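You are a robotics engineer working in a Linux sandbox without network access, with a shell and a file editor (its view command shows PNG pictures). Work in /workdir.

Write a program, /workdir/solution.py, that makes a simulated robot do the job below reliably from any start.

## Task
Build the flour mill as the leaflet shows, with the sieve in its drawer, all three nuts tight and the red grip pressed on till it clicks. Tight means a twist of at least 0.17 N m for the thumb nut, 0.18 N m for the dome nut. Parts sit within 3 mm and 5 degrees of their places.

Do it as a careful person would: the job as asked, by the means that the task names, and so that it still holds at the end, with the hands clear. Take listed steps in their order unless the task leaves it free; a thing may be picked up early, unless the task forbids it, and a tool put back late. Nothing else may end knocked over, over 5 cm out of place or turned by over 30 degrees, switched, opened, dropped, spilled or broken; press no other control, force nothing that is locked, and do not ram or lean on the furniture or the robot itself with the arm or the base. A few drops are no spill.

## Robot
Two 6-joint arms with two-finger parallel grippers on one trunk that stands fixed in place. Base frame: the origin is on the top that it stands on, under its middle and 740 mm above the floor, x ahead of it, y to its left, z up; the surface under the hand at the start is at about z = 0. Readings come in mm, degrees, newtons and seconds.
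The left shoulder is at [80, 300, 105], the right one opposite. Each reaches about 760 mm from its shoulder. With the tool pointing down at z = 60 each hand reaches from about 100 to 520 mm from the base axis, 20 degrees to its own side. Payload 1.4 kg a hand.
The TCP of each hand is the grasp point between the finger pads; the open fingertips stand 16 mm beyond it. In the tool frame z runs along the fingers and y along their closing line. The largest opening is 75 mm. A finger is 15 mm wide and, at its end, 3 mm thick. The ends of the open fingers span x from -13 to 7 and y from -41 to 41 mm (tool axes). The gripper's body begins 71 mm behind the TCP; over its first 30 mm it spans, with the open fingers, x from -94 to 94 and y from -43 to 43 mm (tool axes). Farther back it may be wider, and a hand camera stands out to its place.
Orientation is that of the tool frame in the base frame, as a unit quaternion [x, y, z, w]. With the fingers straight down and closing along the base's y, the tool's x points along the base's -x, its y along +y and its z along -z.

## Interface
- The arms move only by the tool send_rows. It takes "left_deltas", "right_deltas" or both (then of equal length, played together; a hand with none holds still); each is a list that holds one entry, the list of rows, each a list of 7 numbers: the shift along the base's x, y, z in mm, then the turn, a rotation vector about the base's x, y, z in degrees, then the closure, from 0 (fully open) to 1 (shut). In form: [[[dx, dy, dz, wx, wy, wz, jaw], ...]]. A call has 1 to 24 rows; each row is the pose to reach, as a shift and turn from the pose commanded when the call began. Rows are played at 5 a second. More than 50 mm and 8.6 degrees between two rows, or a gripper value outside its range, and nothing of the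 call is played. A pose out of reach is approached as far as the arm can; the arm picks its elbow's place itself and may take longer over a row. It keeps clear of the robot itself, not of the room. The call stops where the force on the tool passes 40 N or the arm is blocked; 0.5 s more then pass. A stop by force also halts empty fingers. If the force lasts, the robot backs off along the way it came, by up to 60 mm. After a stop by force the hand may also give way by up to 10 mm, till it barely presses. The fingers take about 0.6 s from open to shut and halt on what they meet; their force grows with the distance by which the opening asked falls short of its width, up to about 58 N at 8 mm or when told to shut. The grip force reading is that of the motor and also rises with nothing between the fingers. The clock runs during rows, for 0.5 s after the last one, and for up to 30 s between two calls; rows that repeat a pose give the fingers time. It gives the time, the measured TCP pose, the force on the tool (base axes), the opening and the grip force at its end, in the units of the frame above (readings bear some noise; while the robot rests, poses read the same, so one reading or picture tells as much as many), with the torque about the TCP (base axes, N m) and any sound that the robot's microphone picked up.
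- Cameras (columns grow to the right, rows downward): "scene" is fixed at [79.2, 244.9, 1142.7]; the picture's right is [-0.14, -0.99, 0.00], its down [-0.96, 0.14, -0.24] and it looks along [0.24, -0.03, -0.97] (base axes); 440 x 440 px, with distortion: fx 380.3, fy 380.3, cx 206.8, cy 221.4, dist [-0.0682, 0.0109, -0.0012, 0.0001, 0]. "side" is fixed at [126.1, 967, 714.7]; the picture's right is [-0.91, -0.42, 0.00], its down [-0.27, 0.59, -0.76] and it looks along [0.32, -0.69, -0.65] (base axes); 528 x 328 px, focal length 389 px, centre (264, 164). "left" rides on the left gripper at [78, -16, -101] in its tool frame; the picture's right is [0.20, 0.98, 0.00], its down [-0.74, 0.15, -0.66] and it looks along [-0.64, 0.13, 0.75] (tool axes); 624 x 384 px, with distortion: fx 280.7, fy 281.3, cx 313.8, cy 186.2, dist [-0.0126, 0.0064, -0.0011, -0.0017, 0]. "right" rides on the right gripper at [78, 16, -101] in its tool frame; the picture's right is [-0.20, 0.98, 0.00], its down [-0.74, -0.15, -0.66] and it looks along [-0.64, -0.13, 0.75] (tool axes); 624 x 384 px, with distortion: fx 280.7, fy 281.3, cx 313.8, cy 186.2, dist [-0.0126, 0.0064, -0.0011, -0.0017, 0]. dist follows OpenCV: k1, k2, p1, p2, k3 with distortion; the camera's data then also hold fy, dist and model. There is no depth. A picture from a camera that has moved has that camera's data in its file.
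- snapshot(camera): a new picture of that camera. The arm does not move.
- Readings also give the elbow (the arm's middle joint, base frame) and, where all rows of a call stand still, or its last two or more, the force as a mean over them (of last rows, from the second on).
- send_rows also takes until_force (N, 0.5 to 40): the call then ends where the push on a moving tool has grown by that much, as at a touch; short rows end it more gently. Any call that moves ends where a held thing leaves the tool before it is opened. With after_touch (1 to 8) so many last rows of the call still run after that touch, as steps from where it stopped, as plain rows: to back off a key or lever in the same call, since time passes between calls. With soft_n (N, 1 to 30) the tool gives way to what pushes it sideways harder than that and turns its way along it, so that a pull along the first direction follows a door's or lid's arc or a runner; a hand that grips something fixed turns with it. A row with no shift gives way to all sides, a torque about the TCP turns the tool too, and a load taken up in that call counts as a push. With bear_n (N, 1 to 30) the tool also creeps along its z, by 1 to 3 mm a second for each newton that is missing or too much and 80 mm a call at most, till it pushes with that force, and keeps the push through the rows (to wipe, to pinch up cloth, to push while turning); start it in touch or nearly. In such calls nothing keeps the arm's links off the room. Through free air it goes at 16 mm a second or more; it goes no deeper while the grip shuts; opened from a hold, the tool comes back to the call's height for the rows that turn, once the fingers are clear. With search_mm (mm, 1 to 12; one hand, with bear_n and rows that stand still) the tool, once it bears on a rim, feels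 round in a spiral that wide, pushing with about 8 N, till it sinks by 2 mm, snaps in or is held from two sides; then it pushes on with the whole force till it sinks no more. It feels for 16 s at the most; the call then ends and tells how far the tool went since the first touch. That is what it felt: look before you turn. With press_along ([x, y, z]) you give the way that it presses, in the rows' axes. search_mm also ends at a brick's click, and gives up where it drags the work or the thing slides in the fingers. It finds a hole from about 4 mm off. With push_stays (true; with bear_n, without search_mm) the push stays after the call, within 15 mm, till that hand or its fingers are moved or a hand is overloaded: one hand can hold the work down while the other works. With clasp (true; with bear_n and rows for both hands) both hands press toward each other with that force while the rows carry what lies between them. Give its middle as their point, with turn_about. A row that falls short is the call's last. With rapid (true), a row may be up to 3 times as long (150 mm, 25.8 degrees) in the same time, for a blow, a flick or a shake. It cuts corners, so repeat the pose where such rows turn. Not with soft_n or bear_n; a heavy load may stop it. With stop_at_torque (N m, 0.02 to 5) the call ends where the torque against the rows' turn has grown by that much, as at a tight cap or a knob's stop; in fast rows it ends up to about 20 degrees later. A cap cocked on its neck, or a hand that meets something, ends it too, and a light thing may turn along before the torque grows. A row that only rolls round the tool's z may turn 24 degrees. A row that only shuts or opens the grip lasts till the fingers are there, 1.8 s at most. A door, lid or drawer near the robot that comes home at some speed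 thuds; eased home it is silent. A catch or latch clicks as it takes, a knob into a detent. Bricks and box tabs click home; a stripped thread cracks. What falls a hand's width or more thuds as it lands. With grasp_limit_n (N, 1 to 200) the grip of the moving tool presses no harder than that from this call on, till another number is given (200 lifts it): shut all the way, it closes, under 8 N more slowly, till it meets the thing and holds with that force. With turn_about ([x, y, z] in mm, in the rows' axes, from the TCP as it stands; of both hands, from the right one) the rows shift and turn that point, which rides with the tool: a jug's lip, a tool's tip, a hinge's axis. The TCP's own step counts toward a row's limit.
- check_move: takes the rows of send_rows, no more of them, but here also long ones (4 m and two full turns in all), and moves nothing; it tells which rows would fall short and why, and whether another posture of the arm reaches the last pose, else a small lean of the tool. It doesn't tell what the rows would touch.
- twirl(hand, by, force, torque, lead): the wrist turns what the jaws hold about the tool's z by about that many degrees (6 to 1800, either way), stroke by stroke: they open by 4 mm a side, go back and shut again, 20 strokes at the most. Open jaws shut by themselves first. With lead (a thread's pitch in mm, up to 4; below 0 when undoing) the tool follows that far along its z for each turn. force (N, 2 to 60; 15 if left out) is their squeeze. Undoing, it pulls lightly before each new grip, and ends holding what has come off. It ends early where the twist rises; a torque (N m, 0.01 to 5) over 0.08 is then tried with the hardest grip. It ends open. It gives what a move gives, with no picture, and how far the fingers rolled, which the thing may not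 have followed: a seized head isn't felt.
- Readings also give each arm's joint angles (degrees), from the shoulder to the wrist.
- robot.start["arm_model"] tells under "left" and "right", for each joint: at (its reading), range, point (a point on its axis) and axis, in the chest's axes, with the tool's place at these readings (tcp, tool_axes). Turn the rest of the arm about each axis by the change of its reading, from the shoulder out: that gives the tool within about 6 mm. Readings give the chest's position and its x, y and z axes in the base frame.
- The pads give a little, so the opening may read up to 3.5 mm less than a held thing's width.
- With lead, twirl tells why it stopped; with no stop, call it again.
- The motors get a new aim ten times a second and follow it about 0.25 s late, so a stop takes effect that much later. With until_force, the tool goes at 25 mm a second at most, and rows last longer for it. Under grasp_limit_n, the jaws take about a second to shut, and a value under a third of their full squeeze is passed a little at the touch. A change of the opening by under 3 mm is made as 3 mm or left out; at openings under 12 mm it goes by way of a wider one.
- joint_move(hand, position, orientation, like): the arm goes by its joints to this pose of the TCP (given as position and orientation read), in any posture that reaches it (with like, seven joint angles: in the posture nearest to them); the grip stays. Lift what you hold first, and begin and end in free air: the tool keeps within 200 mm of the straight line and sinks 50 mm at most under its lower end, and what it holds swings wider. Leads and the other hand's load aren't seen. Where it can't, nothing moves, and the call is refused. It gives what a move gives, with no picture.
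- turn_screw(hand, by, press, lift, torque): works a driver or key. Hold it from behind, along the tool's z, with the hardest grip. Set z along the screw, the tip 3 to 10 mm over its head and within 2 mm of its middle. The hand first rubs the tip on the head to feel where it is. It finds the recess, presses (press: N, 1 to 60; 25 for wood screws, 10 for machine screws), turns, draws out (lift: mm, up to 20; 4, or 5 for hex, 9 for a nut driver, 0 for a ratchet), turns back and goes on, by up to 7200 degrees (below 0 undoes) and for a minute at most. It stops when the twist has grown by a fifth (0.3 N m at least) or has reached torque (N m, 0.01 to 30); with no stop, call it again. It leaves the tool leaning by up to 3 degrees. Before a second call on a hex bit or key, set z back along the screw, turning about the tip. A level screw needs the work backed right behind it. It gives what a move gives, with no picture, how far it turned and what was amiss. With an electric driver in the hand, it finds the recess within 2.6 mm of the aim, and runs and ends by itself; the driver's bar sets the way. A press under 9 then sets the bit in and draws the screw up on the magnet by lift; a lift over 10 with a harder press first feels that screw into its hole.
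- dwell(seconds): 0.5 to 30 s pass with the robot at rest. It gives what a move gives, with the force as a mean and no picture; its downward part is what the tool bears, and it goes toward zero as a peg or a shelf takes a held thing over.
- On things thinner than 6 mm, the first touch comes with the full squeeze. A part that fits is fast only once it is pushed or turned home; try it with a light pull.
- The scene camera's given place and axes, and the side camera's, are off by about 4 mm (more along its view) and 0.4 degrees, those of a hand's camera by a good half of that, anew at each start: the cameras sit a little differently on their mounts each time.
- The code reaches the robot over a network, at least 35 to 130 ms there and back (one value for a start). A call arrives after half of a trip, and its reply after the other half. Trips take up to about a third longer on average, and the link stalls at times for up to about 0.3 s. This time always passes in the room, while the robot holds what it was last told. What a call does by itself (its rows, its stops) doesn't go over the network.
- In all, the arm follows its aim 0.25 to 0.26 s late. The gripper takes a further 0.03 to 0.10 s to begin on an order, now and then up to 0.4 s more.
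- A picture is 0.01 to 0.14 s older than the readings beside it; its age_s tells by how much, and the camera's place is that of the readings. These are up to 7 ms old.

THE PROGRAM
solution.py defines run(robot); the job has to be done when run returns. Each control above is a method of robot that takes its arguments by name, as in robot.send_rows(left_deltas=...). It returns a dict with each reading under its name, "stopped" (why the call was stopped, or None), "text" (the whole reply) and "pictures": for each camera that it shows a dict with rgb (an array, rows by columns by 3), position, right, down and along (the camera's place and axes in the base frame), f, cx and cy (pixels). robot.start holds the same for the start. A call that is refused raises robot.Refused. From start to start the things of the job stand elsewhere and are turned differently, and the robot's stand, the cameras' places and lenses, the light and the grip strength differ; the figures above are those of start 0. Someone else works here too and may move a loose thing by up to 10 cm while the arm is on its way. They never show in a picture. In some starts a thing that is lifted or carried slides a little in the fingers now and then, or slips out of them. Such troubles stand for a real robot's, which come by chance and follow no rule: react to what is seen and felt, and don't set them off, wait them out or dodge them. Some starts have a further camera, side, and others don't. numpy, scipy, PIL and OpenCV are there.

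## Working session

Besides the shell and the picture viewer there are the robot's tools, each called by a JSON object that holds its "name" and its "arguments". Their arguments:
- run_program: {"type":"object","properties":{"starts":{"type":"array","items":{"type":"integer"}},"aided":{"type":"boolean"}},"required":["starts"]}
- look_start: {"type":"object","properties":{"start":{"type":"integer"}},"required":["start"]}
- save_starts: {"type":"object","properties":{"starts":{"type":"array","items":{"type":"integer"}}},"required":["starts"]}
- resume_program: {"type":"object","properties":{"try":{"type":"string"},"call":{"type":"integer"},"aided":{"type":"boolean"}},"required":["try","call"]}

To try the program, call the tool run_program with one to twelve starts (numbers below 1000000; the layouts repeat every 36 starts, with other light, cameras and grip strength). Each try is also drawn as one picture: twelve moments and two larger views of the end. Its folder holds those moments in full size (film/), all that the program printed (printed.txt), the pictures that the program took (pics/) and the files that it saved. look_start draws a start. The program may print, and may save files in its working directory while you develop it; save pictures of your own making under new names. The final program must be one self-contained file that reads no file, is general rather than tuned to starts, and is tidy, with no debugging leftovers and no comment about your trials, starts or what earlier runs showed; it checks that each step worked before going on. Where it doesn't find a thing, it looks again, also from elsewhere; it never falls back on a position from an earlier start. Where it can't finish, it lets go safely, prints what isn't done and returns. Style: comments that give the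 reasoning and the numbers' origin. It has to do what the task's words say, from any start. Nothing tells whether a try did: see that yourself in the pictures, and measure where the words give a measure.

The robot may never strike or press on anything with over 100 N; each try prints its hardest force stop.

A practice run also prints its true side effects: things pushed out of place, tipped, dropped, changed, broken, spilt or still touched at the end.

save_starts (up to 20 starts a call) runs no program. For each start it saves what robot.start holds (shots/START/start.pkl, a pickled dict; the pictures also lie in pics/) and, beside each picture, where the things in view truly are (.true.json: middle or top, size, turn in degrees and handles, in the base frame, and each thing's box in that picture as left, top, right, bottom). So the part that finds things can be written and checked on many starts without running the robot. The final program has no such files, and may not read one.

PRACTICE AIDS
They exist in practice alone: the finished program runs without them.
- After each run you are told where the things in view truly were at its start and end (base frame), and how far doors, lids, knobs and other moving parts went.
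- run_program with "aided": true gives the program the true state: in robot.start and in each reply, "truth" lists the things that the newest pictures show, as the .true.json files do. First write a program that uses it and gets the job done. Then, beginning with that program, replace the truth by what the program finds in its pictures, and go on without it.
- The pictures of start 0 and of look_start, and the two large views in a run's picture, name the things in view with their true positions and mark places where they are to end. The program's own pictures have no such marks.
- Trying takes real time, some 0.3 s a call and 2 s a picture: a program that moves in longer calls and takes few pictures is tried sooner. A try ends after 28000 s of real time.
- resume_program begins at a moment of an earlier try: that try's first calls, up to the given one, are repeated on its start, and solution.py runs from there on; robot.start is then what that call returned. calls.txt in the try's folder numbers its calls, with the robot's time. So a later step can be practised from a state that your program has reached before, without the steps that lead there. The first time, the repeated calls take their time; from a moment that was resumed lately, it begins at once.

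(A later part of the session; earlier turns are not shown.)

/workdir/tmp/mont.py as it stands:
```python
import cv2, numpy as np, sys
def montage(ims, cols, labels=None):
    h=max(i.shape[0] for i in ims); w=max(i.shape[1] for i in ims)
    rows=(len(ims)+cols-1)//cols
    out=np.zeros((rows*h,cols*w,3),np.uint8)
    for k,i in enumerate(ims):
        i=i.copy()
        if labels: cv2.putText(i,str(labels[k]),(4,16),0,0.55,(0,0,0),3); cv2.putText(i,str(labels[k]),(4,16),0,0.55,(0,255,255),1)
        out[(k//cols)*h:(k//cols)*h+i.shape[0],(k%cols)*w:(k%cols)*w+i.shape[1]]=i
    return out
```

```bash
cd /workdir; ls -R runs/004_start9 | head -80; cat runs/004_start9/calls.txt; grep -v -e ^right -e ^chest runs/004_start9/printed.txt | cut -c1-700 | head -120
```

```text
runs/004_start9:
calls.txt
film
film.png
pics
printed.txt
solution.py

runs/004_start9/film:
00_0s.png
01_0s.png
02_5s.png
03_5s.png
04_5s.png
05_5s.png
06_11s.png
07_11s.png
08_11s.png
09_11s.png
10_12s.png
11_12s.png

runs/004_start9/pics:
000_left.json
000_left.png
000_right.json
000_right.png
000_scene.json
000_scene.png
000_side.json
000_side.png
004_left.json
004_left.png
006_left.json
006_left.png
008_left.json
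008_left.png
011_left.json
011_left.png
013_left.json
013_left.png
015_left.json
015_left.png
017_left.json
017_left.png
020_left.json
020_left.png
021_side.json
021_side.png
1 1.0 s send_rows
2 1.1 s check_move
3 2.5 s send_rows
4 2.5 s snapshot
5 3.5 s send_rows
6 3.6 s snapshot
7 5.0 s send_rows
8 5.1 s snapshot
9 6.1 s send_rows
10 6.1 s snapshot
11 6.9 s send_rows
12 7.2 s snapshot
13 8.1 s send_rows
14 8.2 s snapshot
15 9.6 s send_rows
16 9.9 s snapshot
17 11.5 s send_rows
18 11.5 s snapshot
19 11.6 s snapshot
/workdir/runs/004_start9 ['.link', 'solution.py', 'printed.txt', 'pics'] True
GO [398, 297, 250] 0.30728936195373535 [] None
time: 1.0
left_position: [393.9, 296.7, 147.0]
left_orientation: [0.0, 1.0, -0.002, -0.01]
left_wrist_force: [-0.8, 0.5, -2.2]
left_ft_torque: [0.0, -0.02, -0.01]
left_gripper_width: 75.1
left_grasp_force: 0.0
left_joint angles: [0.4, 25.6, 0.0, 68.2, 87.3, 89.8, 0.5]
left_elbow: [194.0, 298.8, 343.0]
left hand out of reach, approached as far as the arm can: row 2 (row 2: joint 4 at its end (1 is at the shoulder); short by 15.0 mm and 0.0 degrees)
left joints allow a turn about the tool's z of: [120.0, -120.0]
['stopped', 'text', 'time', 'left_position', 'left_orientation', 'left_wrist_force', 'left_ft_torque', 'left_gripper_width', 'left_grasp_force', 'left_joint angles', 'left_elbow', 'left hand out of reach, approached as far as the arm can', 'right_position', 'right_orientation', 'right_wrist_force', 'right_ft_torque', 'right_gripper_width', 'right_grasp_force', 'right_joint angles', 'right_elbow', "left joints allow a turn about the tool's z of", 'chest position', 'chest axes', 'truth', 'pictures']
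{'stopped': None, 'text': 'left hand would fall short: row 1, 2, 3 (row 1: joint 4 at its end (1 is at the shoulder); short by 100.0 mm and 0.0 degrees; no clear posture reaches the last pose from here)', 'left hand would fall short': 'row 1, 2, 3 (row 1: joint 4 at its end (1 is at the shoulder); short by 100.0 mm and 0.0 degrees; no clear posture reaches the last pose from here)', 'truth': [{'name': 'mill case', 'centre': [416.0, 40.0, 85.0], 'size': [150.0, 150.0, 170.0], 'yaw': -101.0, 'tilt': 0, 'foot_top_z': [0.0, 170.0]}, {'name': 'flour drawer', 'centre': [197.0, 226.0, 24.0], 'size': [120.0, 141.0, 48.0], 'yaw': 175.0, 'tilt': 0, 'foot_top_z': [0.0, 48.0]}, {'name': 'flour sieve', '
GO [440, 200, 260] 0.4207181930541992 [] None
time: 2.5
left_position: [436.2, 199.5, 160.2]
left_orientation: [0.001, 0.993, -0.002, 0.119]
left_wrist_force: [4.5, -0.8, 1.7]
left_ft_torque: [-0.03, 0.07, 0.0]
left_gripper_width: 75.1
left_grasp_force: 0.1
left_joint angles: [14.8, 24.8, 0.0, 65.3, 76.7, 93.2, 14.3]
left_elbow: [187.1, 266.9, 345.1]
left joints allow a turn about the tool's z of: [140.0, -100.0]
snap 0.5826201438903809 ['stopped', 'text', 'taken', 'truth', 'pictures']
GO [470, 180, 230] 0.29058837890625 [] None
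time: 3.5
left_position: [464.9, 181.4, 131.5]
left_orientation: [0.001, 0.993, -0.002, 0.119]
left_wrist_force: [-4.2, 1.8, -1.3]
left_ft_torque: [-0.03, 0.08, -0.03]
left_gripper_width: 75.1
left_grasp_force: 0.0
left_joint angles: [16.1, 32.2, 0.0, 60.8, 73.8, 93.5, 15.5]
left_elbow: [214.0, 255.0, 328.0]
left joints allow a turn about the tool's z of: [140.0, -100.0]
snap 0.46805429458618164 ['stopped', 'text', 'taken', 'truth', 'pictures']
GO [470, 80, 230] 0.401611328125 [] None
time: 5.0
left_position: [466.8, 81.3, 133.9]
left_orientation: [0.002, 0.993, -0.003, 0.121]
left_wrist_force: [-4.5, 3.7, -2.9]
left_ft_torque: [-0.06, -0.01, -0.05]
left_gripper_width: 75.1
left_grasp_force: 0.0
left_joint angles: [28.0, 47.1, 0.0, 34.9, 85.5, 96.2, 27.1]
left_elbow: [248.1, 199.9, 285.0]
left joints allow a turn about the tool's z of: [150.0, -90.0]
snap 0.5800578594207764 ['stopped', 'text', 'taken', 'truth', 'pictures']
GO [470, -20, 230] 0.388469934463501 [] None
time: 6.1
left_position: [466.6, 67.1, 132.6]
left_orientation: [0.002, 0.993, -0.003, 0.122]
left_wrist_force: [-6.3, 3.9, -3.3]
left_ft_torque: [-0.04, -0.01, 0.01]
left_gripper_width: 75.1
left_grasp_force: 0.0
left_joint angles: [29.6, 51.0, 0.0, 28.0, 88.6, 96.5, 28.7]
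left_elbow: [256.0, 188.9, 270.9]
left hand out of reach, approached as far as the arm can: row 1 (row 1: joint 4 at its end (1 is at the shoulder); short by 12.0 mm and 0.0 degrees)
left joints allow a turn about the tool's z of: [0.0, -90.0]
snap 0.4352118968963623 ['stopped', 'text', 'taken', 'truth', 'pictures']
GO [470, -90, 230] 0.2567265033721924 [] None
time: 6.9
left_position: [465.9, 61.9, 130.7]
left_orientation: [0.002, 0.993, -0.004, 0.122]
left_wrist_force: [0.3, -0.1, 0.1]
left_ft_torque: [0.01, 0.03, -0.04]
left_gripper_width: 75.1
left_grasp_force: 0.0
left_joint angles: [30.1, 51.5, 0.0, 27.4, 88.5, 96.5, 29.1]
left_elbow: [256.1, 185.9, 268.8]
left hand out of reach, approached as far as the arm can: row 1 (row 1: joint 4 at its end (1 is at the shoulder); short by 19.0 mm and 0.0 degrees)
left joints allow a turn about the tool's z of: [0.0, -90.0]
snap 0.4442603588104248 ['stopped', 'text', 'taken', 'truth', 'pictures']
GO [440, -70, 200] 0.3215751647949219 [] None
time: 8.1
left_position: [444.3, 78.3, 112.5]
left_orientation: [0.0, 0.988, -0.019, 0.152]
left_wrist_force: [3.3, -3.2, 5.5]
left_ft_torque: [0.21, 0.15, 0.01]
left_gripper_width: 74.8
left_grasp_force: 0.1
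left_joint angles: [29.7, 32.6, 0.0, 64.8, 66.2, 96.6, 28.7]
left_elbow: [201.0, 219.1, 327.1]
left joints allow a turn about the tool's z of: [150.0, -90.0]
snap 0.4432830810546875 ['stopped', 'text', 'taken', 'truth', 'pictures']
GO [440, 30, 200] 0.5617389678955078 [] None
time: 9.6
left_position: [441.3, 152.1, 93.8]
left_orientation: [0.007, 0.989, -0.047, 0.139]
left_wrist_force: [5.3, -10.3, 0.3]
left_ft_torque: [0.57, 0.06, 0.19]
left_gripper_width: 75.1
left_grasp_force: 0.4
left_joint angles: [19.3, 24.0, 0.0, 82.2, 57.1, 90.1, 18.4]
left_elbow: [180.0, 257.9, 346.1]
left joints allow a turn about the tool's z of: [140.0, -100.0]
snap 0.5461843013763428 ['stopped', 'text', 'taken', 'truth', 'pictures']
GO [440, 170, 200] 0.6920778751373291 [] None
time: 11.5
left_position: [439.3, 295.3, 94.8]
left_orientation: [0.009, 0.991, -0.045, 0.124]
left_wrist_force: [5.0, -9.4, -0.2]
left_ft_torque: [0.62, 0.07, 0.14]
left_gripper_width: 75.1
left_grasp_force: 0.3
left_joint angles: [-1.5, 20.2, 0.0, 86.9, 58.7, 84.4, -1.9]
left_elbow: [171.0, 303.1, 352.8]
left joints allow a turn about the tool's z of: [120.0, -120.0]
snap 0.7152798175811768 ['stopped', 'text', 'taken', 'truth', 'pictures']
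taken
```

View /workdir/runs/004_start9/film.png

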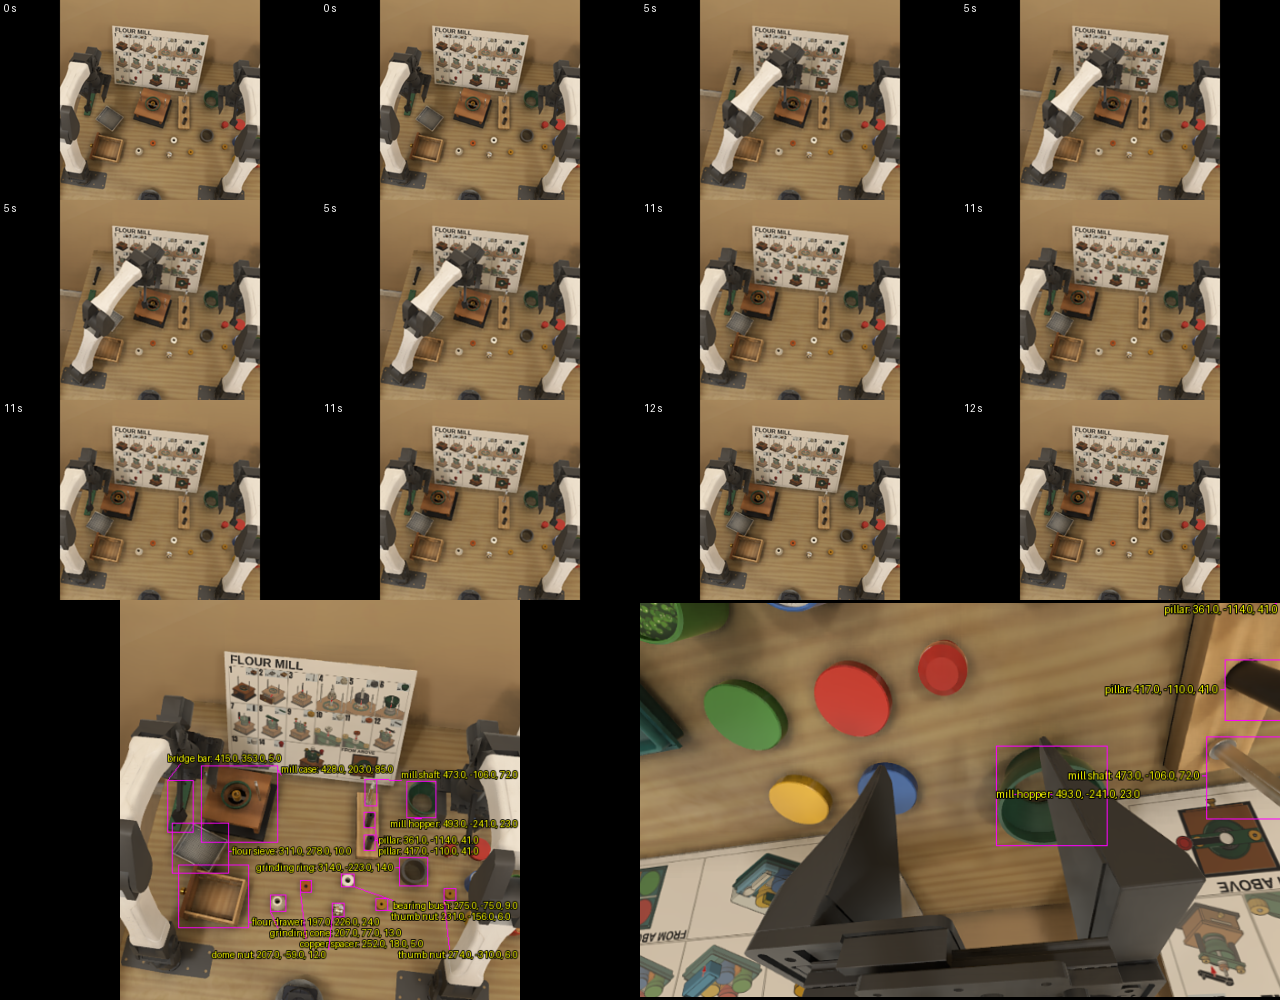

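```bash
cd /workdir; mkdir -p dev; cat > dev/kin0.py <<'E'
import numpy as np, pickle
from scipy.spatial.transform import Rotation as Rot
st=pickle.load(open('/workdir/shots/0/start.pkl','rb'))
def zero_model(m):
    at=np.array(m['at']); P=np.array(m['point']); A=np.array(m['axis']); tcp=np.array(m['tcp']); R=np.array(m['tool_axes']).T
    tgt=np.array([0,0,0,90,90,90,0.])
    for i in range(7):
        if i==2: continue
        Q=Rot.from_rotvec(A[i]/np.linalg.norm(A[i])*np.radians(tgt[i]-at[i])).as_matrix()
        for j in range(i+1,7):
            P[j]=P[i]+Q@(P[j]-P[i]); A[j]=Q@A[j]
        tcp=P[i]+Q@(tcp-P[i]); R=Q@R
    return P,A,tcp,R
np.set_printoptions(precision=3,suppress=True)
for s in (0,16,20,26):
  st=pickle.load(open(f'/workdir/shots/{s}/start.pkl','rb'))
  for h in('left','right'):
    P,A,t,R=zero_model(st['arm_model'][h]); print(s,h,st[h+'_position'],st['chest position']); print(np.c_[P,A]); print(t,R.round(3).tolist())
E
python3 dev/kin0.py
```

```text
0 left [398.0, 297.1, 109.4] [-0.1, 0.1, 105.0]
[[ 60.    300.    -40.9     0.      0.     -1.   ]
 [ 80.    300.008   0.      0.      1.      0.   ]
 [ 80.    300.008   0.      0.      0.      0.   ]
 [ 79.969 299.937 264.025   0.      1.     -0.   ]
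 [324.99  300.002 324.072   0.      1.     -0.   ]
 [364.515 300.009 250.064   1.     -0.      0.   ]
 [325.038 299.952 214.755  -0.      0.      1.   ]]
[280.966 299.964  83.747] [[-1.0, 0.0, 0.0], [0.0, 1.0, -0.0], [-0.0, -0.0, -1.0]]
0 right [397.6, -296.2, 117.8] [-0.1, 0.1, 105.0]
[[  60.    -300.     -40.9      0.       0.       1.   ]
 [  80.001 -299.947    0.      -0.       1.       0.   ]
 [  80.001 -299.947    0.       0.       0.       0.   ]
 [  80.012 -300.024  263.992   -0.       1.      -0.   ]
 [ 325.042 -299.97   324.052   -0.       1.      -0.   ]
 [ 364.504 -299.939  250.01    -1.      -0.       0.   ]
 [ 325.036 -300.026  214.682    0.       0.      -1.   ]]
[ 280.975 -299.939   83.727] [[-1.0, -0.0, 0.0], [-0.0, 1.0, 0.0], [-0.0, -0.0, -1.0]]
16 left [160.7, 541.1, 129.3] [0.1, 0.1, 104.9]
[[ 60.    300.    -40.9     0.      0.     -1.   ]
 [ 79.962 299.975   0.     -0.      1.      0.   ]
 [ 79.962 299.975   0.      0.      0.      0.   ]
 [ 79.948 299.96  264.06   -0.      1.     -0.   ]
 [325.028 299.973 324.026  -0.      1.      0.   ]
 [364.529 299.974 250.031   1.      0.      0.   ]
 [325.02  299.965 214.814  -0.     -0.      1.   ]]
[280.961 299.941  83.79 ] [[-1.0, 0.0, 0.0], [0.0, 1.0, 0.0], [-0.0, -0.0, -1.0]]
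16 right [397.1, -296.8, 119.2] [0.1, 0.1, 104.9]
[[  60.    -300.     -40.9      0.       0.       1.   ]
 [  80.001 -299.95     0.       0.       1.       0.   ]
 [  80.001 -299.95     0.       0.       0.       0.   ]
 [  79.977 -299.937  264.036    0.       1.       0.   ]
 [ 324.988 -299.926  324.05     0.       1.       0.   ]
 [ 364.479 -300.001  250.073   -1.      -0.      -0.   ]
 [ 324.97  -299.998  214.773    0.       0.      -1.   ]]
[ 281.032 -299.965   83.741] [[-1.0, 0.0, 0.0], [-0.0, 1.0, 0.0], [-0.0, -0.0, -1.0]]
20 left [189.1, 625.7, 106.7] [-0.0, -0.0, 104.9]
[[ 60.    300.    -40.9     0.      0.     -1.   ]
 [ 80.041 299.999   0.     -0.      1.      0.   ]
 [ 80.041 299.999   0.      0.      0.      0.   ]
 [ 79.957 299.969 263.967  -0.      1.      0.   ]
 [324.987 299.982 324.048  -0.      1.      0.   ]
 [364.485 299.976 250.054   1.      0.      0.   ]
 [324.988 300.046 214.747  -0.     -0.      1.   ]]
[281.078 300.03   83.75 ] [[-1.0, -0.0, 0.0], [-0.0, 1.0, 0.0], [-0.0, 0.0, -1.0]]
20 right [398.0, -296.8, 116.6] [-0.0, -0.0, 104.9]
[[  60.    -300.     -40.9      0.       0.       1.   ]
 [  80.001 -299.933   -0.       0.       1.       0.   ]
 [  80.001 -299.933   -0.       0.       0.       0.   ]
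 [  79.972 -300.013  263.991    0.       1.       0.   ]
 [ 325.035 -299.984  324.056    0.       1.      -0.   ]
 [ 364.538 -300.029  250.038   -1.       0.      -0.   ]
 [ 325.    -300.008  214.693   -0.      -0.      -1.   ]]
[ 280.966 -300.035   83.742] [[-1.0, -0.0, -0.0], [0.0, 1.0, -0.0], [0.0, -0.0, -1.0]]
26 left [187.0, 626.3, 112.3] [0.1, -0.1, 104.8]
[[ 60.    300.    -40.9     0.      0.     -1.   ]
 [ 79.994 300.018   0.      0.      1.      0.   ]
 [ 79.994 300.018   0.      0.      0.      0.   ]
 [ 79.965 299.932 264.07    0.      1.     -0.   ]
 [324.978 299.96  324.019   0.      1.     -0.   ]
 [364.487 300.005 250.017   1.     -0.      0.   ]
 [324.987 299.982 214.71   -0.     -0.      1.   ]]
[280.998 300.034  83.698] [[-1.0, 0.0, 0.0], [0.0, 1.0, 0.0], [-0.0, -0.0, -1.0]]
26 right [397.4, -297.2, 118.8] [0.1, -0.1, 104.8]
[[  60.    -300.     -40.9      0.       0.       1.   ]
 [  80.001 -299.936   -0.       0.       1.       0.   ]
 [  80.001 -299.936   -0.       0.       0.       0.   ]
 [  80.027 -299.927  264.081    0.       1.      -0.   ]
 [ 325.029 -300.04   323.987    0.       1.      -0.   ]
 [ 364.509 -299.991  250.006   -1.       0.       0.   ]
 [ 325.005 -300.001  214.72    -0.      -0.      -1.   ]]
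[ 281.006 -300.029   83.721] [[-1.0, 0.0, -0.0], [0.0, 1.0, -0.0], [0.0, -0.0, -1.0]]
```

```bash
cd /workdir; export PYTHONPATH=$PYTHONPATH:/workdir/tmp; python3 -c "
from mont import *
ims=[cv2.imread(f'runs/004_start9/pics/{n}_left.png')[::-1,::-1] for n in ('004','006','008','011')]
cv2.imwrite('tmp/a.png',cv2.resize(montage(ims,2),None,fx=1.5,fy=1.5,interpolation=cv2.INTER_CUBIC))
"
```

```text
(no output)
```

View /workdir/tmp/a.png

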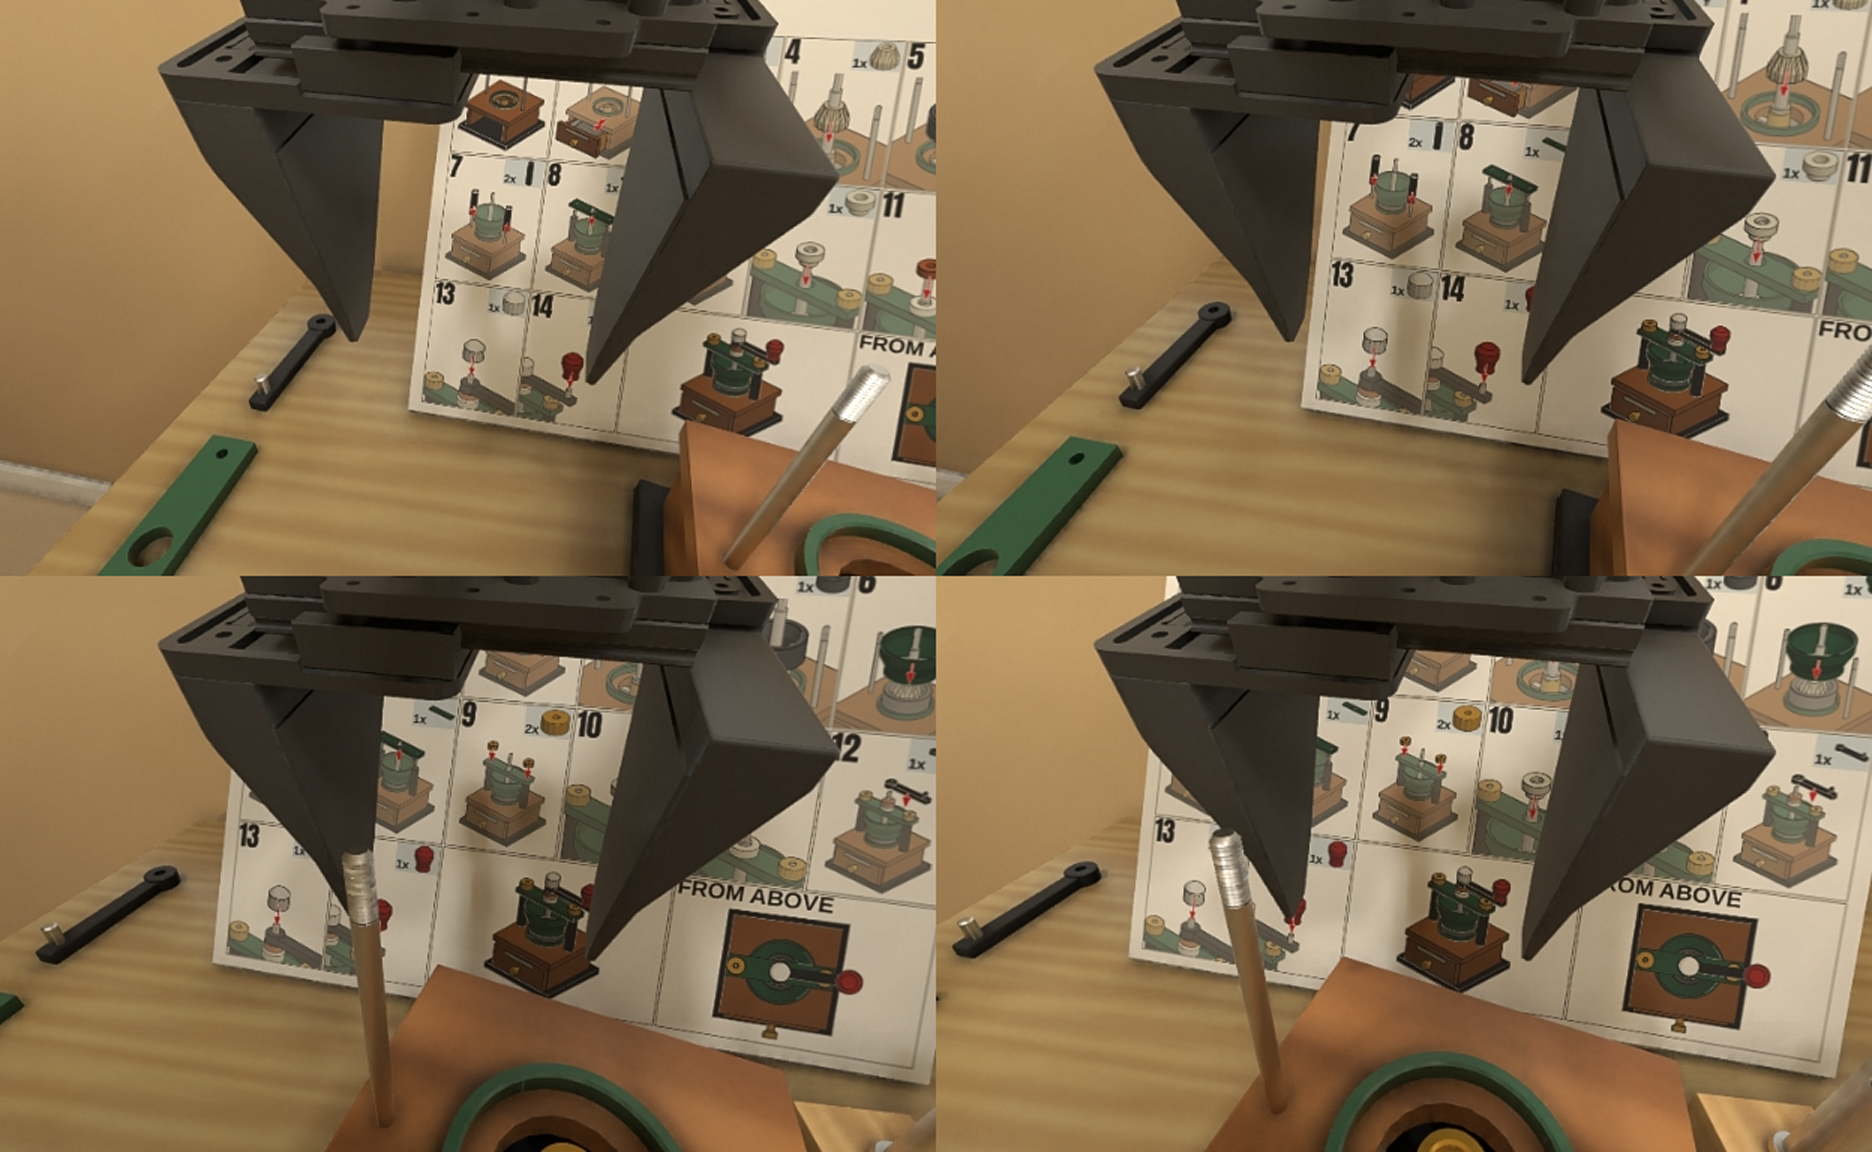

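```bash
cd /workdir; cat > dev/k.py <<'E'
"""exploration helpers"""
import numpy as np, pickle, time
from scipy.spatial.transform import Rotation as Rot
np.set_printoptions(precision=2,suppress=True,linewidth=160)
def rx(a): a=np.radians(a); c,s=np.cos(a),np.sin(a); return np.array([[1,0,0],[0,c,-s],[0,s,c]])
def ry(a): a=np.radians(a); c,s=np.cos(a),np.sin(a); return np.array([[c,0,s],[0,1,0],[-s,0,c]])
def rz(a): a=np.radians(a); c,s=np.cos(a),np.sin(a); return np.array([[c,-s,0],[s,c,0],[0,0,1]])
def rvec(R): return Rot.from_matrix(R).as_rotvec(degrees=True)
def rmat(v): return Rot.from_rotvec(v,degrees=True).as_matrix()
DOWN=np.diag([-1.,1,-1])
BASE={'left':np.array([60,300,105.]),'right':np.array([60,-300,105.])}
LO=np.array([-148,-88,2,-88,-88,-118.]); HI=np.array([148,118,175,88,88,118.])
def q_read(h,r):
    a=r[h+'_joint angles']; s=1 if h=='left' else -1
    return np.array([-s*a[0],a[1],a[3],a[4],s*(a[5]-90),s*a[6]])
def chain(h,q):
    R0=rz(q[0]); S=BASE[h]+R0@[20,0,0]; R1=R0@ry(q[1]); E=S+R1@[0,0,264.]
    R2=R1@ry(q[2]-90); J=E+R2@[245,0,60.]; R3=R2@ry(q[3]-90); W=J+R3@[0,0,-74.]
    R4=R3@rx(q[4]); R=R4@rz(q[5])@DOWN; p=W+R@[44,0,166.3]
    pts=np.array([BASE[h],S,E,J,W,W]); ax=np.array([R0[:,2],R0[:,1],R0[:,1],R0[:,1],R3[:,0],R4[:,2]])
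    return p,R,pts,ax
def fk(h,q): return chain(h,q)[:2]
def ik(h,p,R):
    W=np.asarray(p)-R@[44,0,166.3]-BASE[h]
    q0=np.degrees(np.arctan2(W[1],W[0])); R0=rz(q0); W=R0.T@W; M=R0.T@R@DOWN
    pitch=np.degrees(np.arctan2(M[0,2],M[2,2])); q4=-np.degrees(np.arcsin(M[1,2])); q5=np.degrees(np.arctan2(M[1,0],M[1,1]))
    J=W+ry(pitch)@[0,0,74.]-[20,0,0]; d=np.hypot(J[0],J[2]); L=np.hypot(245,60)
    c=(d*d-264**2-L*L)/(2*264*L)
    if abs(c)>1: return None
    e=np.arccos(c); q1=np.degrees(np.arctan2(J[0],J[2])-np.arctan2(L*np.sin(e),264+L*np.cos(e)))
    q2=np.degrees(e+np.arctan2(60,245))
    return np.array([q0,q1,q2,(pitch+180-q1-q2+180)%360-180,q4,q5])
def margin(q): return -99 if q is None else min((q-LO).min(),(HI-q).min())
def ori(yaw,tilt,roll=0): return rz(yaw)@ry(-tilt)@rx(roll)@DOWN
def pose(h,r): return np.array(r[h+'_position'],float),Rot.from_quat(r[h+'_orientation']).as_matrix()
def project(pic,X):
    X=np.atleast_2d(X)-pic['position']; z=X@pic['along']; x=X@pic['right']/z; y=X@pic['down']/z
    k1,k2,p1,p2,k3=pic.get('dist',np.zeros(5)); r2=x*x+y*y; g=1+r2*(k1+r2*(k2+r2*k3))
    return np.c_[pic['f']*(x*g+2*p1*x*y+p2*(r2+2*x*x))+pic['cx'],pic.get('fy',pic['f'])*(y*g+p1*(r2+2*y*y)+2*p2*x*y)+pic['cy']]
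class Rig:
    def __init__(s,robot):
        s.robot=robot; s.r=robot.start; s.log=[('start',None,robot.start)]; s.jaw={h:1-s.r[h+'_gripper_width']/75 if s.r[h+'_gripper_width']<74 else 0 for h in BASE}
    def call(s,name,**k):
        r=getattr(s.robot,name)(**k); s.log.append((name,k,r))
        if 'time' in r: s.r=r
        odd=[l for l in r['text'].split('\n') if not l.startswith(('left_','right_','time','chest','left joints','right joints','taken'))]
        if odd or r['stopped']: print('   !',name,r['stopped'],odd)
        return r
    def rows(s,h,rows,**k):
        for i in range(0,len(rows),24):
            part=np.array(rows[i:i+24],float)
            if i:
                b=np.array(rows[i-1],float); part[:,:3]-=b[:3]; part[:,3:6]=[rvec(rmat(w)@rmat(b[3:6]).T) for w in part[:,3:6]]
            r=s.call('send_rows',**{h+'_deltas':[part.tolist()]},**k)
            if r['stopped']: break
        return r
    def q(s,h): return q_read(h,s.r)
    def pose(s,h): return pose(h,s.r)
    def goq(s,h,q1,step=30,hold=1):
        q0=s.q(h); p0,R0=fk(h,q0)
        for n in range(1,200):
            P=[fk(h,q0+(q1-q0)*k/n) for k in range(n+1)]
            if all(np.linalg.norm(a[0]-b[0])<step and np.linalg.norm(rvec(a[1]@b[1].T))<7 for a,b in zip(P,P[1:])): break
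        rows=[[*(p-p0),*rvec(R@R0.T),s.jaw[h]] for p,R in P[1:]]
        return s.rows(h,rows+[rows[-1]]*hold)
    def go(s,h,p,R,**k):
        q=ik(h,p,R); assert margin(q)>1,(p,q)
        return s.goq(h,q,**k)
    def line(s,h,p,R=None,step=20,hold=1,**k):
        p0,R0=s.pose(h); return s.rel(h,np.array(p)-p0,rvec(R@R0.T) if R is not None else (0,0,0),step,hold,**k)
    def rel(s,h,d,w=(0,0,0),step=20,hold=1,**k):
        d=np.array(d,float); w=np.array(w,float); n=int(max(np.linalg.norm(d)/step,np.linalg.norm(w)/6))+1
        rows=[[*(d*i/n),*(w*i/n),s.jaw[h]] for i in range(1,n+1)]
        return s.rows(h,rows+[rows[-1]]*hold,**k)
    def grip(s,h,j,n=2,**k):
        s.jaw[h]=j; return s.rows(h,[[0,0,0,0,0,0,j]]*n,**k)
    def snap(s,c):
        return s.call('snapshot',camera=c)
    def save(s,name='log.pkl'): pickle.dump(s.log,open(name,'wb'))
E
cat > tmp/t.py <<'E'
import sys; sys.path.insert(0,'/workdir/dev')
from k import *
st=pickle.load(open('/workdir/shots/16/start.pkl','rb'))
for h in BASE:
    q=q_read(h,st); p,R=fk(h,q); p2,R2=pose(h,st); print(q,p-p2,rvec(R@R2.T),ik(h,p2,R2))
    pic=st['pictures'][h]; print(R2.T@(pic['position']-p2), (R2.T@np.c_[pic['right'],pic['down'],pic['along']]).T.round(4).tolist())
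print('max z for radial r (TCP), tilt')
for t in (0,10,20,30,40,50,60):
    print(t,[ (r,max([z for z in range(0,600,5) if margin(ik('left',[60+r,300,z],ori(0,t)))>3],default=-1)) for r in range(150,700,50)])
print('radial range at z=8')
for t in (-20,-10,0,10,20,30,40,50,60):
    rr=[r for r in range(0,800,5) if margin(ik('left',[60+r,300,8],ori(0,t)))>3]; print(t,min(rr),max(rr))
E
python3 tmp/t.py
cat > solution.py <<'E'
import sys; sys.path.insert(0,'/workdir/dev')
from k import *
def run(robot):
    g=Rig(robot); rng=np.random.default_rng(1)
    for h in BASE: g.go(h,BASE[h]+[300,0,160],ori(0,35))
    for h in BASE:
        n=0
        while n<32:
            tgt=np.array([rng.uniform(190,300),rng.uniform(-160,60),0]); az=np.degrees(np.arctan2(*(tgt-BASE[h])[1::-1]))
            R=ori(az+rng.uniform(-60,60),rng.uniform(-10,45),rng.uniform(-15,15))
            cam=tgt-R@np.array([-0.45,0,0.89])*rng.uniform(230,420); p=cam-R@[78,0,-101]
            q=ik(h,p,R)
            if margin(q)<5 or p[2]<110 or cam[2]<130 or p[0]>300 and p[2]<230 or np.hypot(*(cam-BASE[h])[:2])<170 or min(np.hypot(*x[:2]-[-20,0]) for x in (cam,p))<140: continue
            q0=g.q(h); P=[fk(h,q0+(q-q0)*t)[0] for t in np.linspace(0,1,20)]
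            if any(x[0]>300 and x[2]<220 and abs(x[1])<230 or x[2]<100 for x in P): continue
            g.goq(h,q,hold=2); r=g.snap(h); n+=1
            print(h,q,g.q(h)-q,len(r['truth']))
        g.go(h,BASE[h]+[300,0,160],ori(0,35))
    print(r['truth'][:2])
    g.save()
E
```

```text
[ 59.    1.2 102.4  75.6   0.1 -58.8] [-0.16 -0.13 -0.18] [-0.07  0.13 -0.03] [ 59.04   1.13 102.41  75.54   0.02 -58.81]
[  78.07  -16.18 -100.77] [[0.2024, 0.9793, 0.0008], [-0.7393, 0.1533, -0.6557], [-0.6422, 0.1322, 0.755]]
[ 0.4 26.6 73.4 82.2  0.3  0.5] [-0.4  -0.36 -0.03] [ 0.07  0.14 -0.14] [ 0.5  26.56 73.42 82.08  0.23  0.53]
[  77.49   15.87 -100.21] [[-0.2034, 0.9791, -0.0013], [-0.7389, -0.1544, -0.656], [-0.6425, -0.1324, 0.7548]]
max z for radial r (TCP), tilt
0 [(150, 155), (200, 165), (250, 165), (300, 155), (350, 135), (400, 100), (450, 40), (500, -1), (550, -1), (600, -1), (650, -1)]
10 [(150, 180), (200, 195), (250, 205), (300, 200), (350, 185), (400, 160), (450, 120), (500, 45), (550, -1), (600, -1), (650, -1)]
20 [(150, 210), (200, 235), (250, 245), (300, 245), (350, 240), (400, 220), (450, 185), (500, 130), (550, 25), (600, -1), (650, -1)]
30 [(150, 250), (200, 275), (250, 290), (300, 295), (350, 290), (400, 275), (450, 245), (500, 200), (550, 130), (600, 10), (650, -1)]
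40 [(150, 290), (200, 320), (250, 340), (300, 345), (350, 340), (400, 325), (450, 300), (500, 260), (550, 205), (600, 125), (650, -1)]
50 [(150, 345), (200, 370), (250, 390), (300, 395), (350, 390), (400, 375), (450, 350), (500, 315), (550, 270), (600, 210), (650, 120)]
60 [(150, 400), (200, 425), (250, 440), (300, 445), (350, 440), (400, 425), (450, 400), (500, 370), (550, 330), (600, 280), (650, 210)]
radial range at z=8
-20 0 350
-10 0 410
0 0 465
10 5 510
20 20 555
30 70 600
40 115 640
50 215 680
60 285 715
```

{"name": "run_program", "arguments": {"starts": [9], "aided": true}}

```text
start 9: the simulator could not run this start; take another
```

```bash
cd /workdir; ls runs runs/*9 | head -40; d=$(ls -d runs/* | tail -1); cat $d/printed.txt | tail -20; tail -5 $d/calls.txt
```

```text
runs:
002_start1
004_start9
005_start9

runs/004_start9:
calls.txt
film
film.png
pics
printed.txt
solution.py

runs/005_start9:
pics
printed.txt
solution.py
left [-62.25  -4.96  92.93  78.19   5.14 -47.13] [ 0.35 -0.14 -0.53  0.01 -0.04  0.03] 16
left [-58.86   7.59  93.08  64.42  -2.11 -53.67] [-0.24  0.01 -0.18  0.58  0.31 -0.23] 16
left [-58.61 -12.29 116.32  54.35  -4.62 -31.9 ] [-0.09  0.39  0.18 -0.35  0.12  0.  ] 16
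left [-62.81   4.42  99.47  60.45   5.42  -0.14] [ 0.21 -0.52  0.53 -0.55 -0.22 -0.56] 16
left [-55.5   -4.26 108.49  65.87  -1.77 -58.51] [-0.4   0.26  0.11 -0.47  0.47  0.91] 16
left [-68.21   5.55 102.    67.36  11.08  -8.73] [-0.09 -0.55  0.6  -0.26 -0.38 -0.07] 16
left [-40.45  15.79  84.33  71.55 -28.9  -57.14] [ 0.15 -0.19 -0.13  0.05  0.5  -0.26] 16tail: cannot open 'runs/005_start9/calls.txt' for reading: No such file or directory
```

```bash
cd /workdir; cat >> dev/k.py <<'E'
def watchdog(sec):
    import threading, os, sys, signal
    def boom(*a): raise TimeoutError('watchdog')
    try: signal.signal(signal.SIGALRM,boom); signal.alarm(int(sec))
    except ValueError: print('no signal')
    def die(): print('WATCHDOG',flush=True); os._exit(3)
    t=threading.Timer(sec+20,die); t.daemon=True; t.start()
E
cat > tmp/plan1.py <<'E'
import sys; sys.path.insert(0,'/workdir/dev')
from k import *
rng=np.random.default_rng(1); out={}
for h in BASE:
    L=[]; q0=ik(h,BASE[h]+[300,0,160],ori(0,35))
    for it in range(60000):
        if len(L)>=30: break
        tgt=np.array([rng.uniform(190,400),rng.uniform(-200,100),0]); az=np.degrees(np.arctan2(*(tgt-BASE[h])[1::-1]))
        R=ori(az+rng.uniform(-70,70),rng.uniform(-10,50),rng.uniform(-20,20))
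        cam=tgt-R@np.array([-0.45,0,0.89])*rng.uniform(230,450); p=cam-R@[78,0,-101]
        q=ik(h,p,R)
        if margin(q)<5 or p[2]<110 or cam[2]<130 or p[0]>290 and p[2]<240 or p[0]>450 or np.hypot(*(cam-BASE[h])[:2])<170 or min(np.hypot(*x[:2]-[-20,0]) for x in (cam,p))<160: continue
        if (p[1]<-120 if h=='left' else p[1]>120): continue
        P=[fk(h,q0+(q-q0)*t)[0] for t in np.linspace(0,1,20)]
        if any(x[0]>300 and x[2]<220 and abs(x[1])<230 or x[2]<100 for x in P): continue
        L.append(q); q0=q
    out[h]=L; print(len(L),np.array(L).min(0),np.array(L).max(0), min(fk(h,q0+(ik(h,BASE[h]+[300,0,160],ori(0,35))-q0)*t)[0][2] for t in np.linspace(0,1,9)))
pickle.dump(out,open('/workdir/tmp/plan1.pkl','wb'))
E
timeout 100 python3 tmp/plan1.py
cat > solution.py <<'E'
import sys; sys.path.insert(0,'/workdir/dev')
from k import *
def run(robot):
    watchdog(300)
    g=Rig(robot); plan=pickle.load(open('/workdir/tmp/plan1.pkl','rb'))
    try:
        for h in BASE: g.go(h,BASE[h]+[300,0,160],ori(0,35))
        for h in BASE:
            for q in plan[h]:
                g.goq(h,q,hold=2); r=g.snap(h)
            g.go(h,BASE[h]+[300,0,160],ori(0,35))
        print(r['truth'][:2])
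    finally: g.save()
E
```

```text
30 [-75.88 -16.25  59.71  41.15 -37.89 -88.69] [  9.59  29.31 121.17  82.16  27.31  66.6 ] 144.2765347943191
30 [-26.59 -29.17  69.9   43.27 -27.35 -48.99] [ 63.64  24.93 132.96  81.63  42.32 105.95] 113.31363531320781
```

{"name": "run_program", "arguments": {"starts": [9], "aided": true}}

```text
start 9: the program ran to its end; ended at 180 s after 124 calls; force stops 0; side effects: none; picture: runs/006_start9/film.png
truly, at the start (base frame, mm): mill case middle [416.0, 40.0, 85.0], turned -101.0 degrees; flour drawer middle [197.0, 226.0, 24.0], turned 175.0 degrees; flour sieve middle [342.0, 238.0, 10.0], turned -28.0 degrees; mill shaft middle [473.0, -106.0, 72.0], turned -86.0 degrees; grinding cone middle [207.0, 77.0, 13.0], turned 136.0 degrees; grinding ring middle [314.0, -223.0, 14.0], turned -106.0 degrees; mill hopper middle [493.0, -241.0, 23.0], turned -1.0 degrees; pillar middle [361.0, -114.0, 41.0], turned -86.0 degrees; pillar middle [417.0, -110.0, 41.0], turned -86.0 degrees; bridge bar middle [415.0, 353.0, 5.0], turned -180.0 degrees; bearing bush middle [275.0, -75.0, 9.0], turned 1.0 degrees; copper spacer middle [252.0, 18.0, 5.0], turned 162.0 degrees; crank middle [567.0, 356.0, 12.0], turned 178.0 degrees; thumb nut middle [231.0, -156.0, 6.0], turned -3.0 degrees; thumb nut middle [274.0, -310.0, 6.0], turned -167.0 degrees; dome nut middle [207.0, -59.0, 12.0], turned 10.0 degrees
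truly, at the end (base frame, mm): mill case middle [416.0, 40.0, 85.0], turned -101.0 degrees; flour drawer middle [197.0, 226.0, 24.0], turned 175.0 degrees; flour sieve middle [342.0, 238.0, 10.0], turned -28.0 degrees; mill shaft middle [473.0, -106.0, 72.0], turned -86.0 degrees; grinding cone middle [207.0, 77.0, 13.0], turned 136.0 degrees; grinding ring middle [314.0, -223.0, 14.0], turned -106.0 degrees; mill hopper middle [493.0, -241.0, 23.0], turned -1.0 degrees; pillar middle [361.0, -114.0, 41.0], turned -86.0 degrees; pillar middle [417.0, -110.0, 41.0], turned -86.0 degrees; bridge bar middle [415.0, 353.0, 5.0], turned -180.0 degrees; bearing bush middle [275.0, -75.0, 9.0], turned 1.0 degrees; copper spacer middle [252.0, 18.0, 5.0], turned 162.0 degrees; crank middle [567.0, 356.0, 12.0], turned 178.0 degrees; thumb nut middle [231.0, -156.0, 6.0], turned -3.0 degrees; thumb nut middle [274.0, -310.0, 6.0], turned -167.0 degrees; dome nut middle [207.0, -59.0, 12.0], turned 10.0 degrees
[{'name': 'mill case', 'centre': [416.0, 40.0, 85.0], 'size': [150.0, 150.0, 170.0], 'yaw': -101.0, 'tilt': 0, 'foot_top_z': [0.0, 170.0]}, {'name': 'flour drawer', 'centre': [197.0, 226.0, 24.0], 'size': [120.0, 141.0, 48.0], 'yaw': 175.0, 'tilt': 0, 'foot_top_z': [0.0, 48.0]}]
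```

```bash
cd /workdir; export PYTHONPATH=$PYTHONPATH:/workdir/tmp:/workdir/dev; python3 -c "
from mont import *
import pickle
L=pickle.load(open('runs/006_start9/log.pkl','rb'))
S=[r for n,k,r in L if n=='snapshot']
print({k:v for k,v in list(S[0]['pictures'].values())[0].items() if k!='rgb'})
ims=[list(r['pictures'].values())[0]['rgb'][::-1,::-1,::-1] for r in S]
idx=list(range(0,60,5))
cv2.imwrite('tmp/a.png',montage([ims[i] for i in idx],3,idx))
"
```

```text
{'position': array([250.6, 216.1, 289.1]), 'right': array([ 0.9545, -0.1071,  0.2782]), 'down': array([-0.2875, -0.5778,  0.7639]), 'along': array([ 0.079 , -0.8092, -0.5823]), 'f': 280.7, 'cx': 313.8, 'cy': 186.2, 'fy': 281.3, 'dist': array([-0.0126,  0.0064, -0.0011, -0.0017,  0.    ]), 'model': 'radial', 'age_s': 0.032}
```

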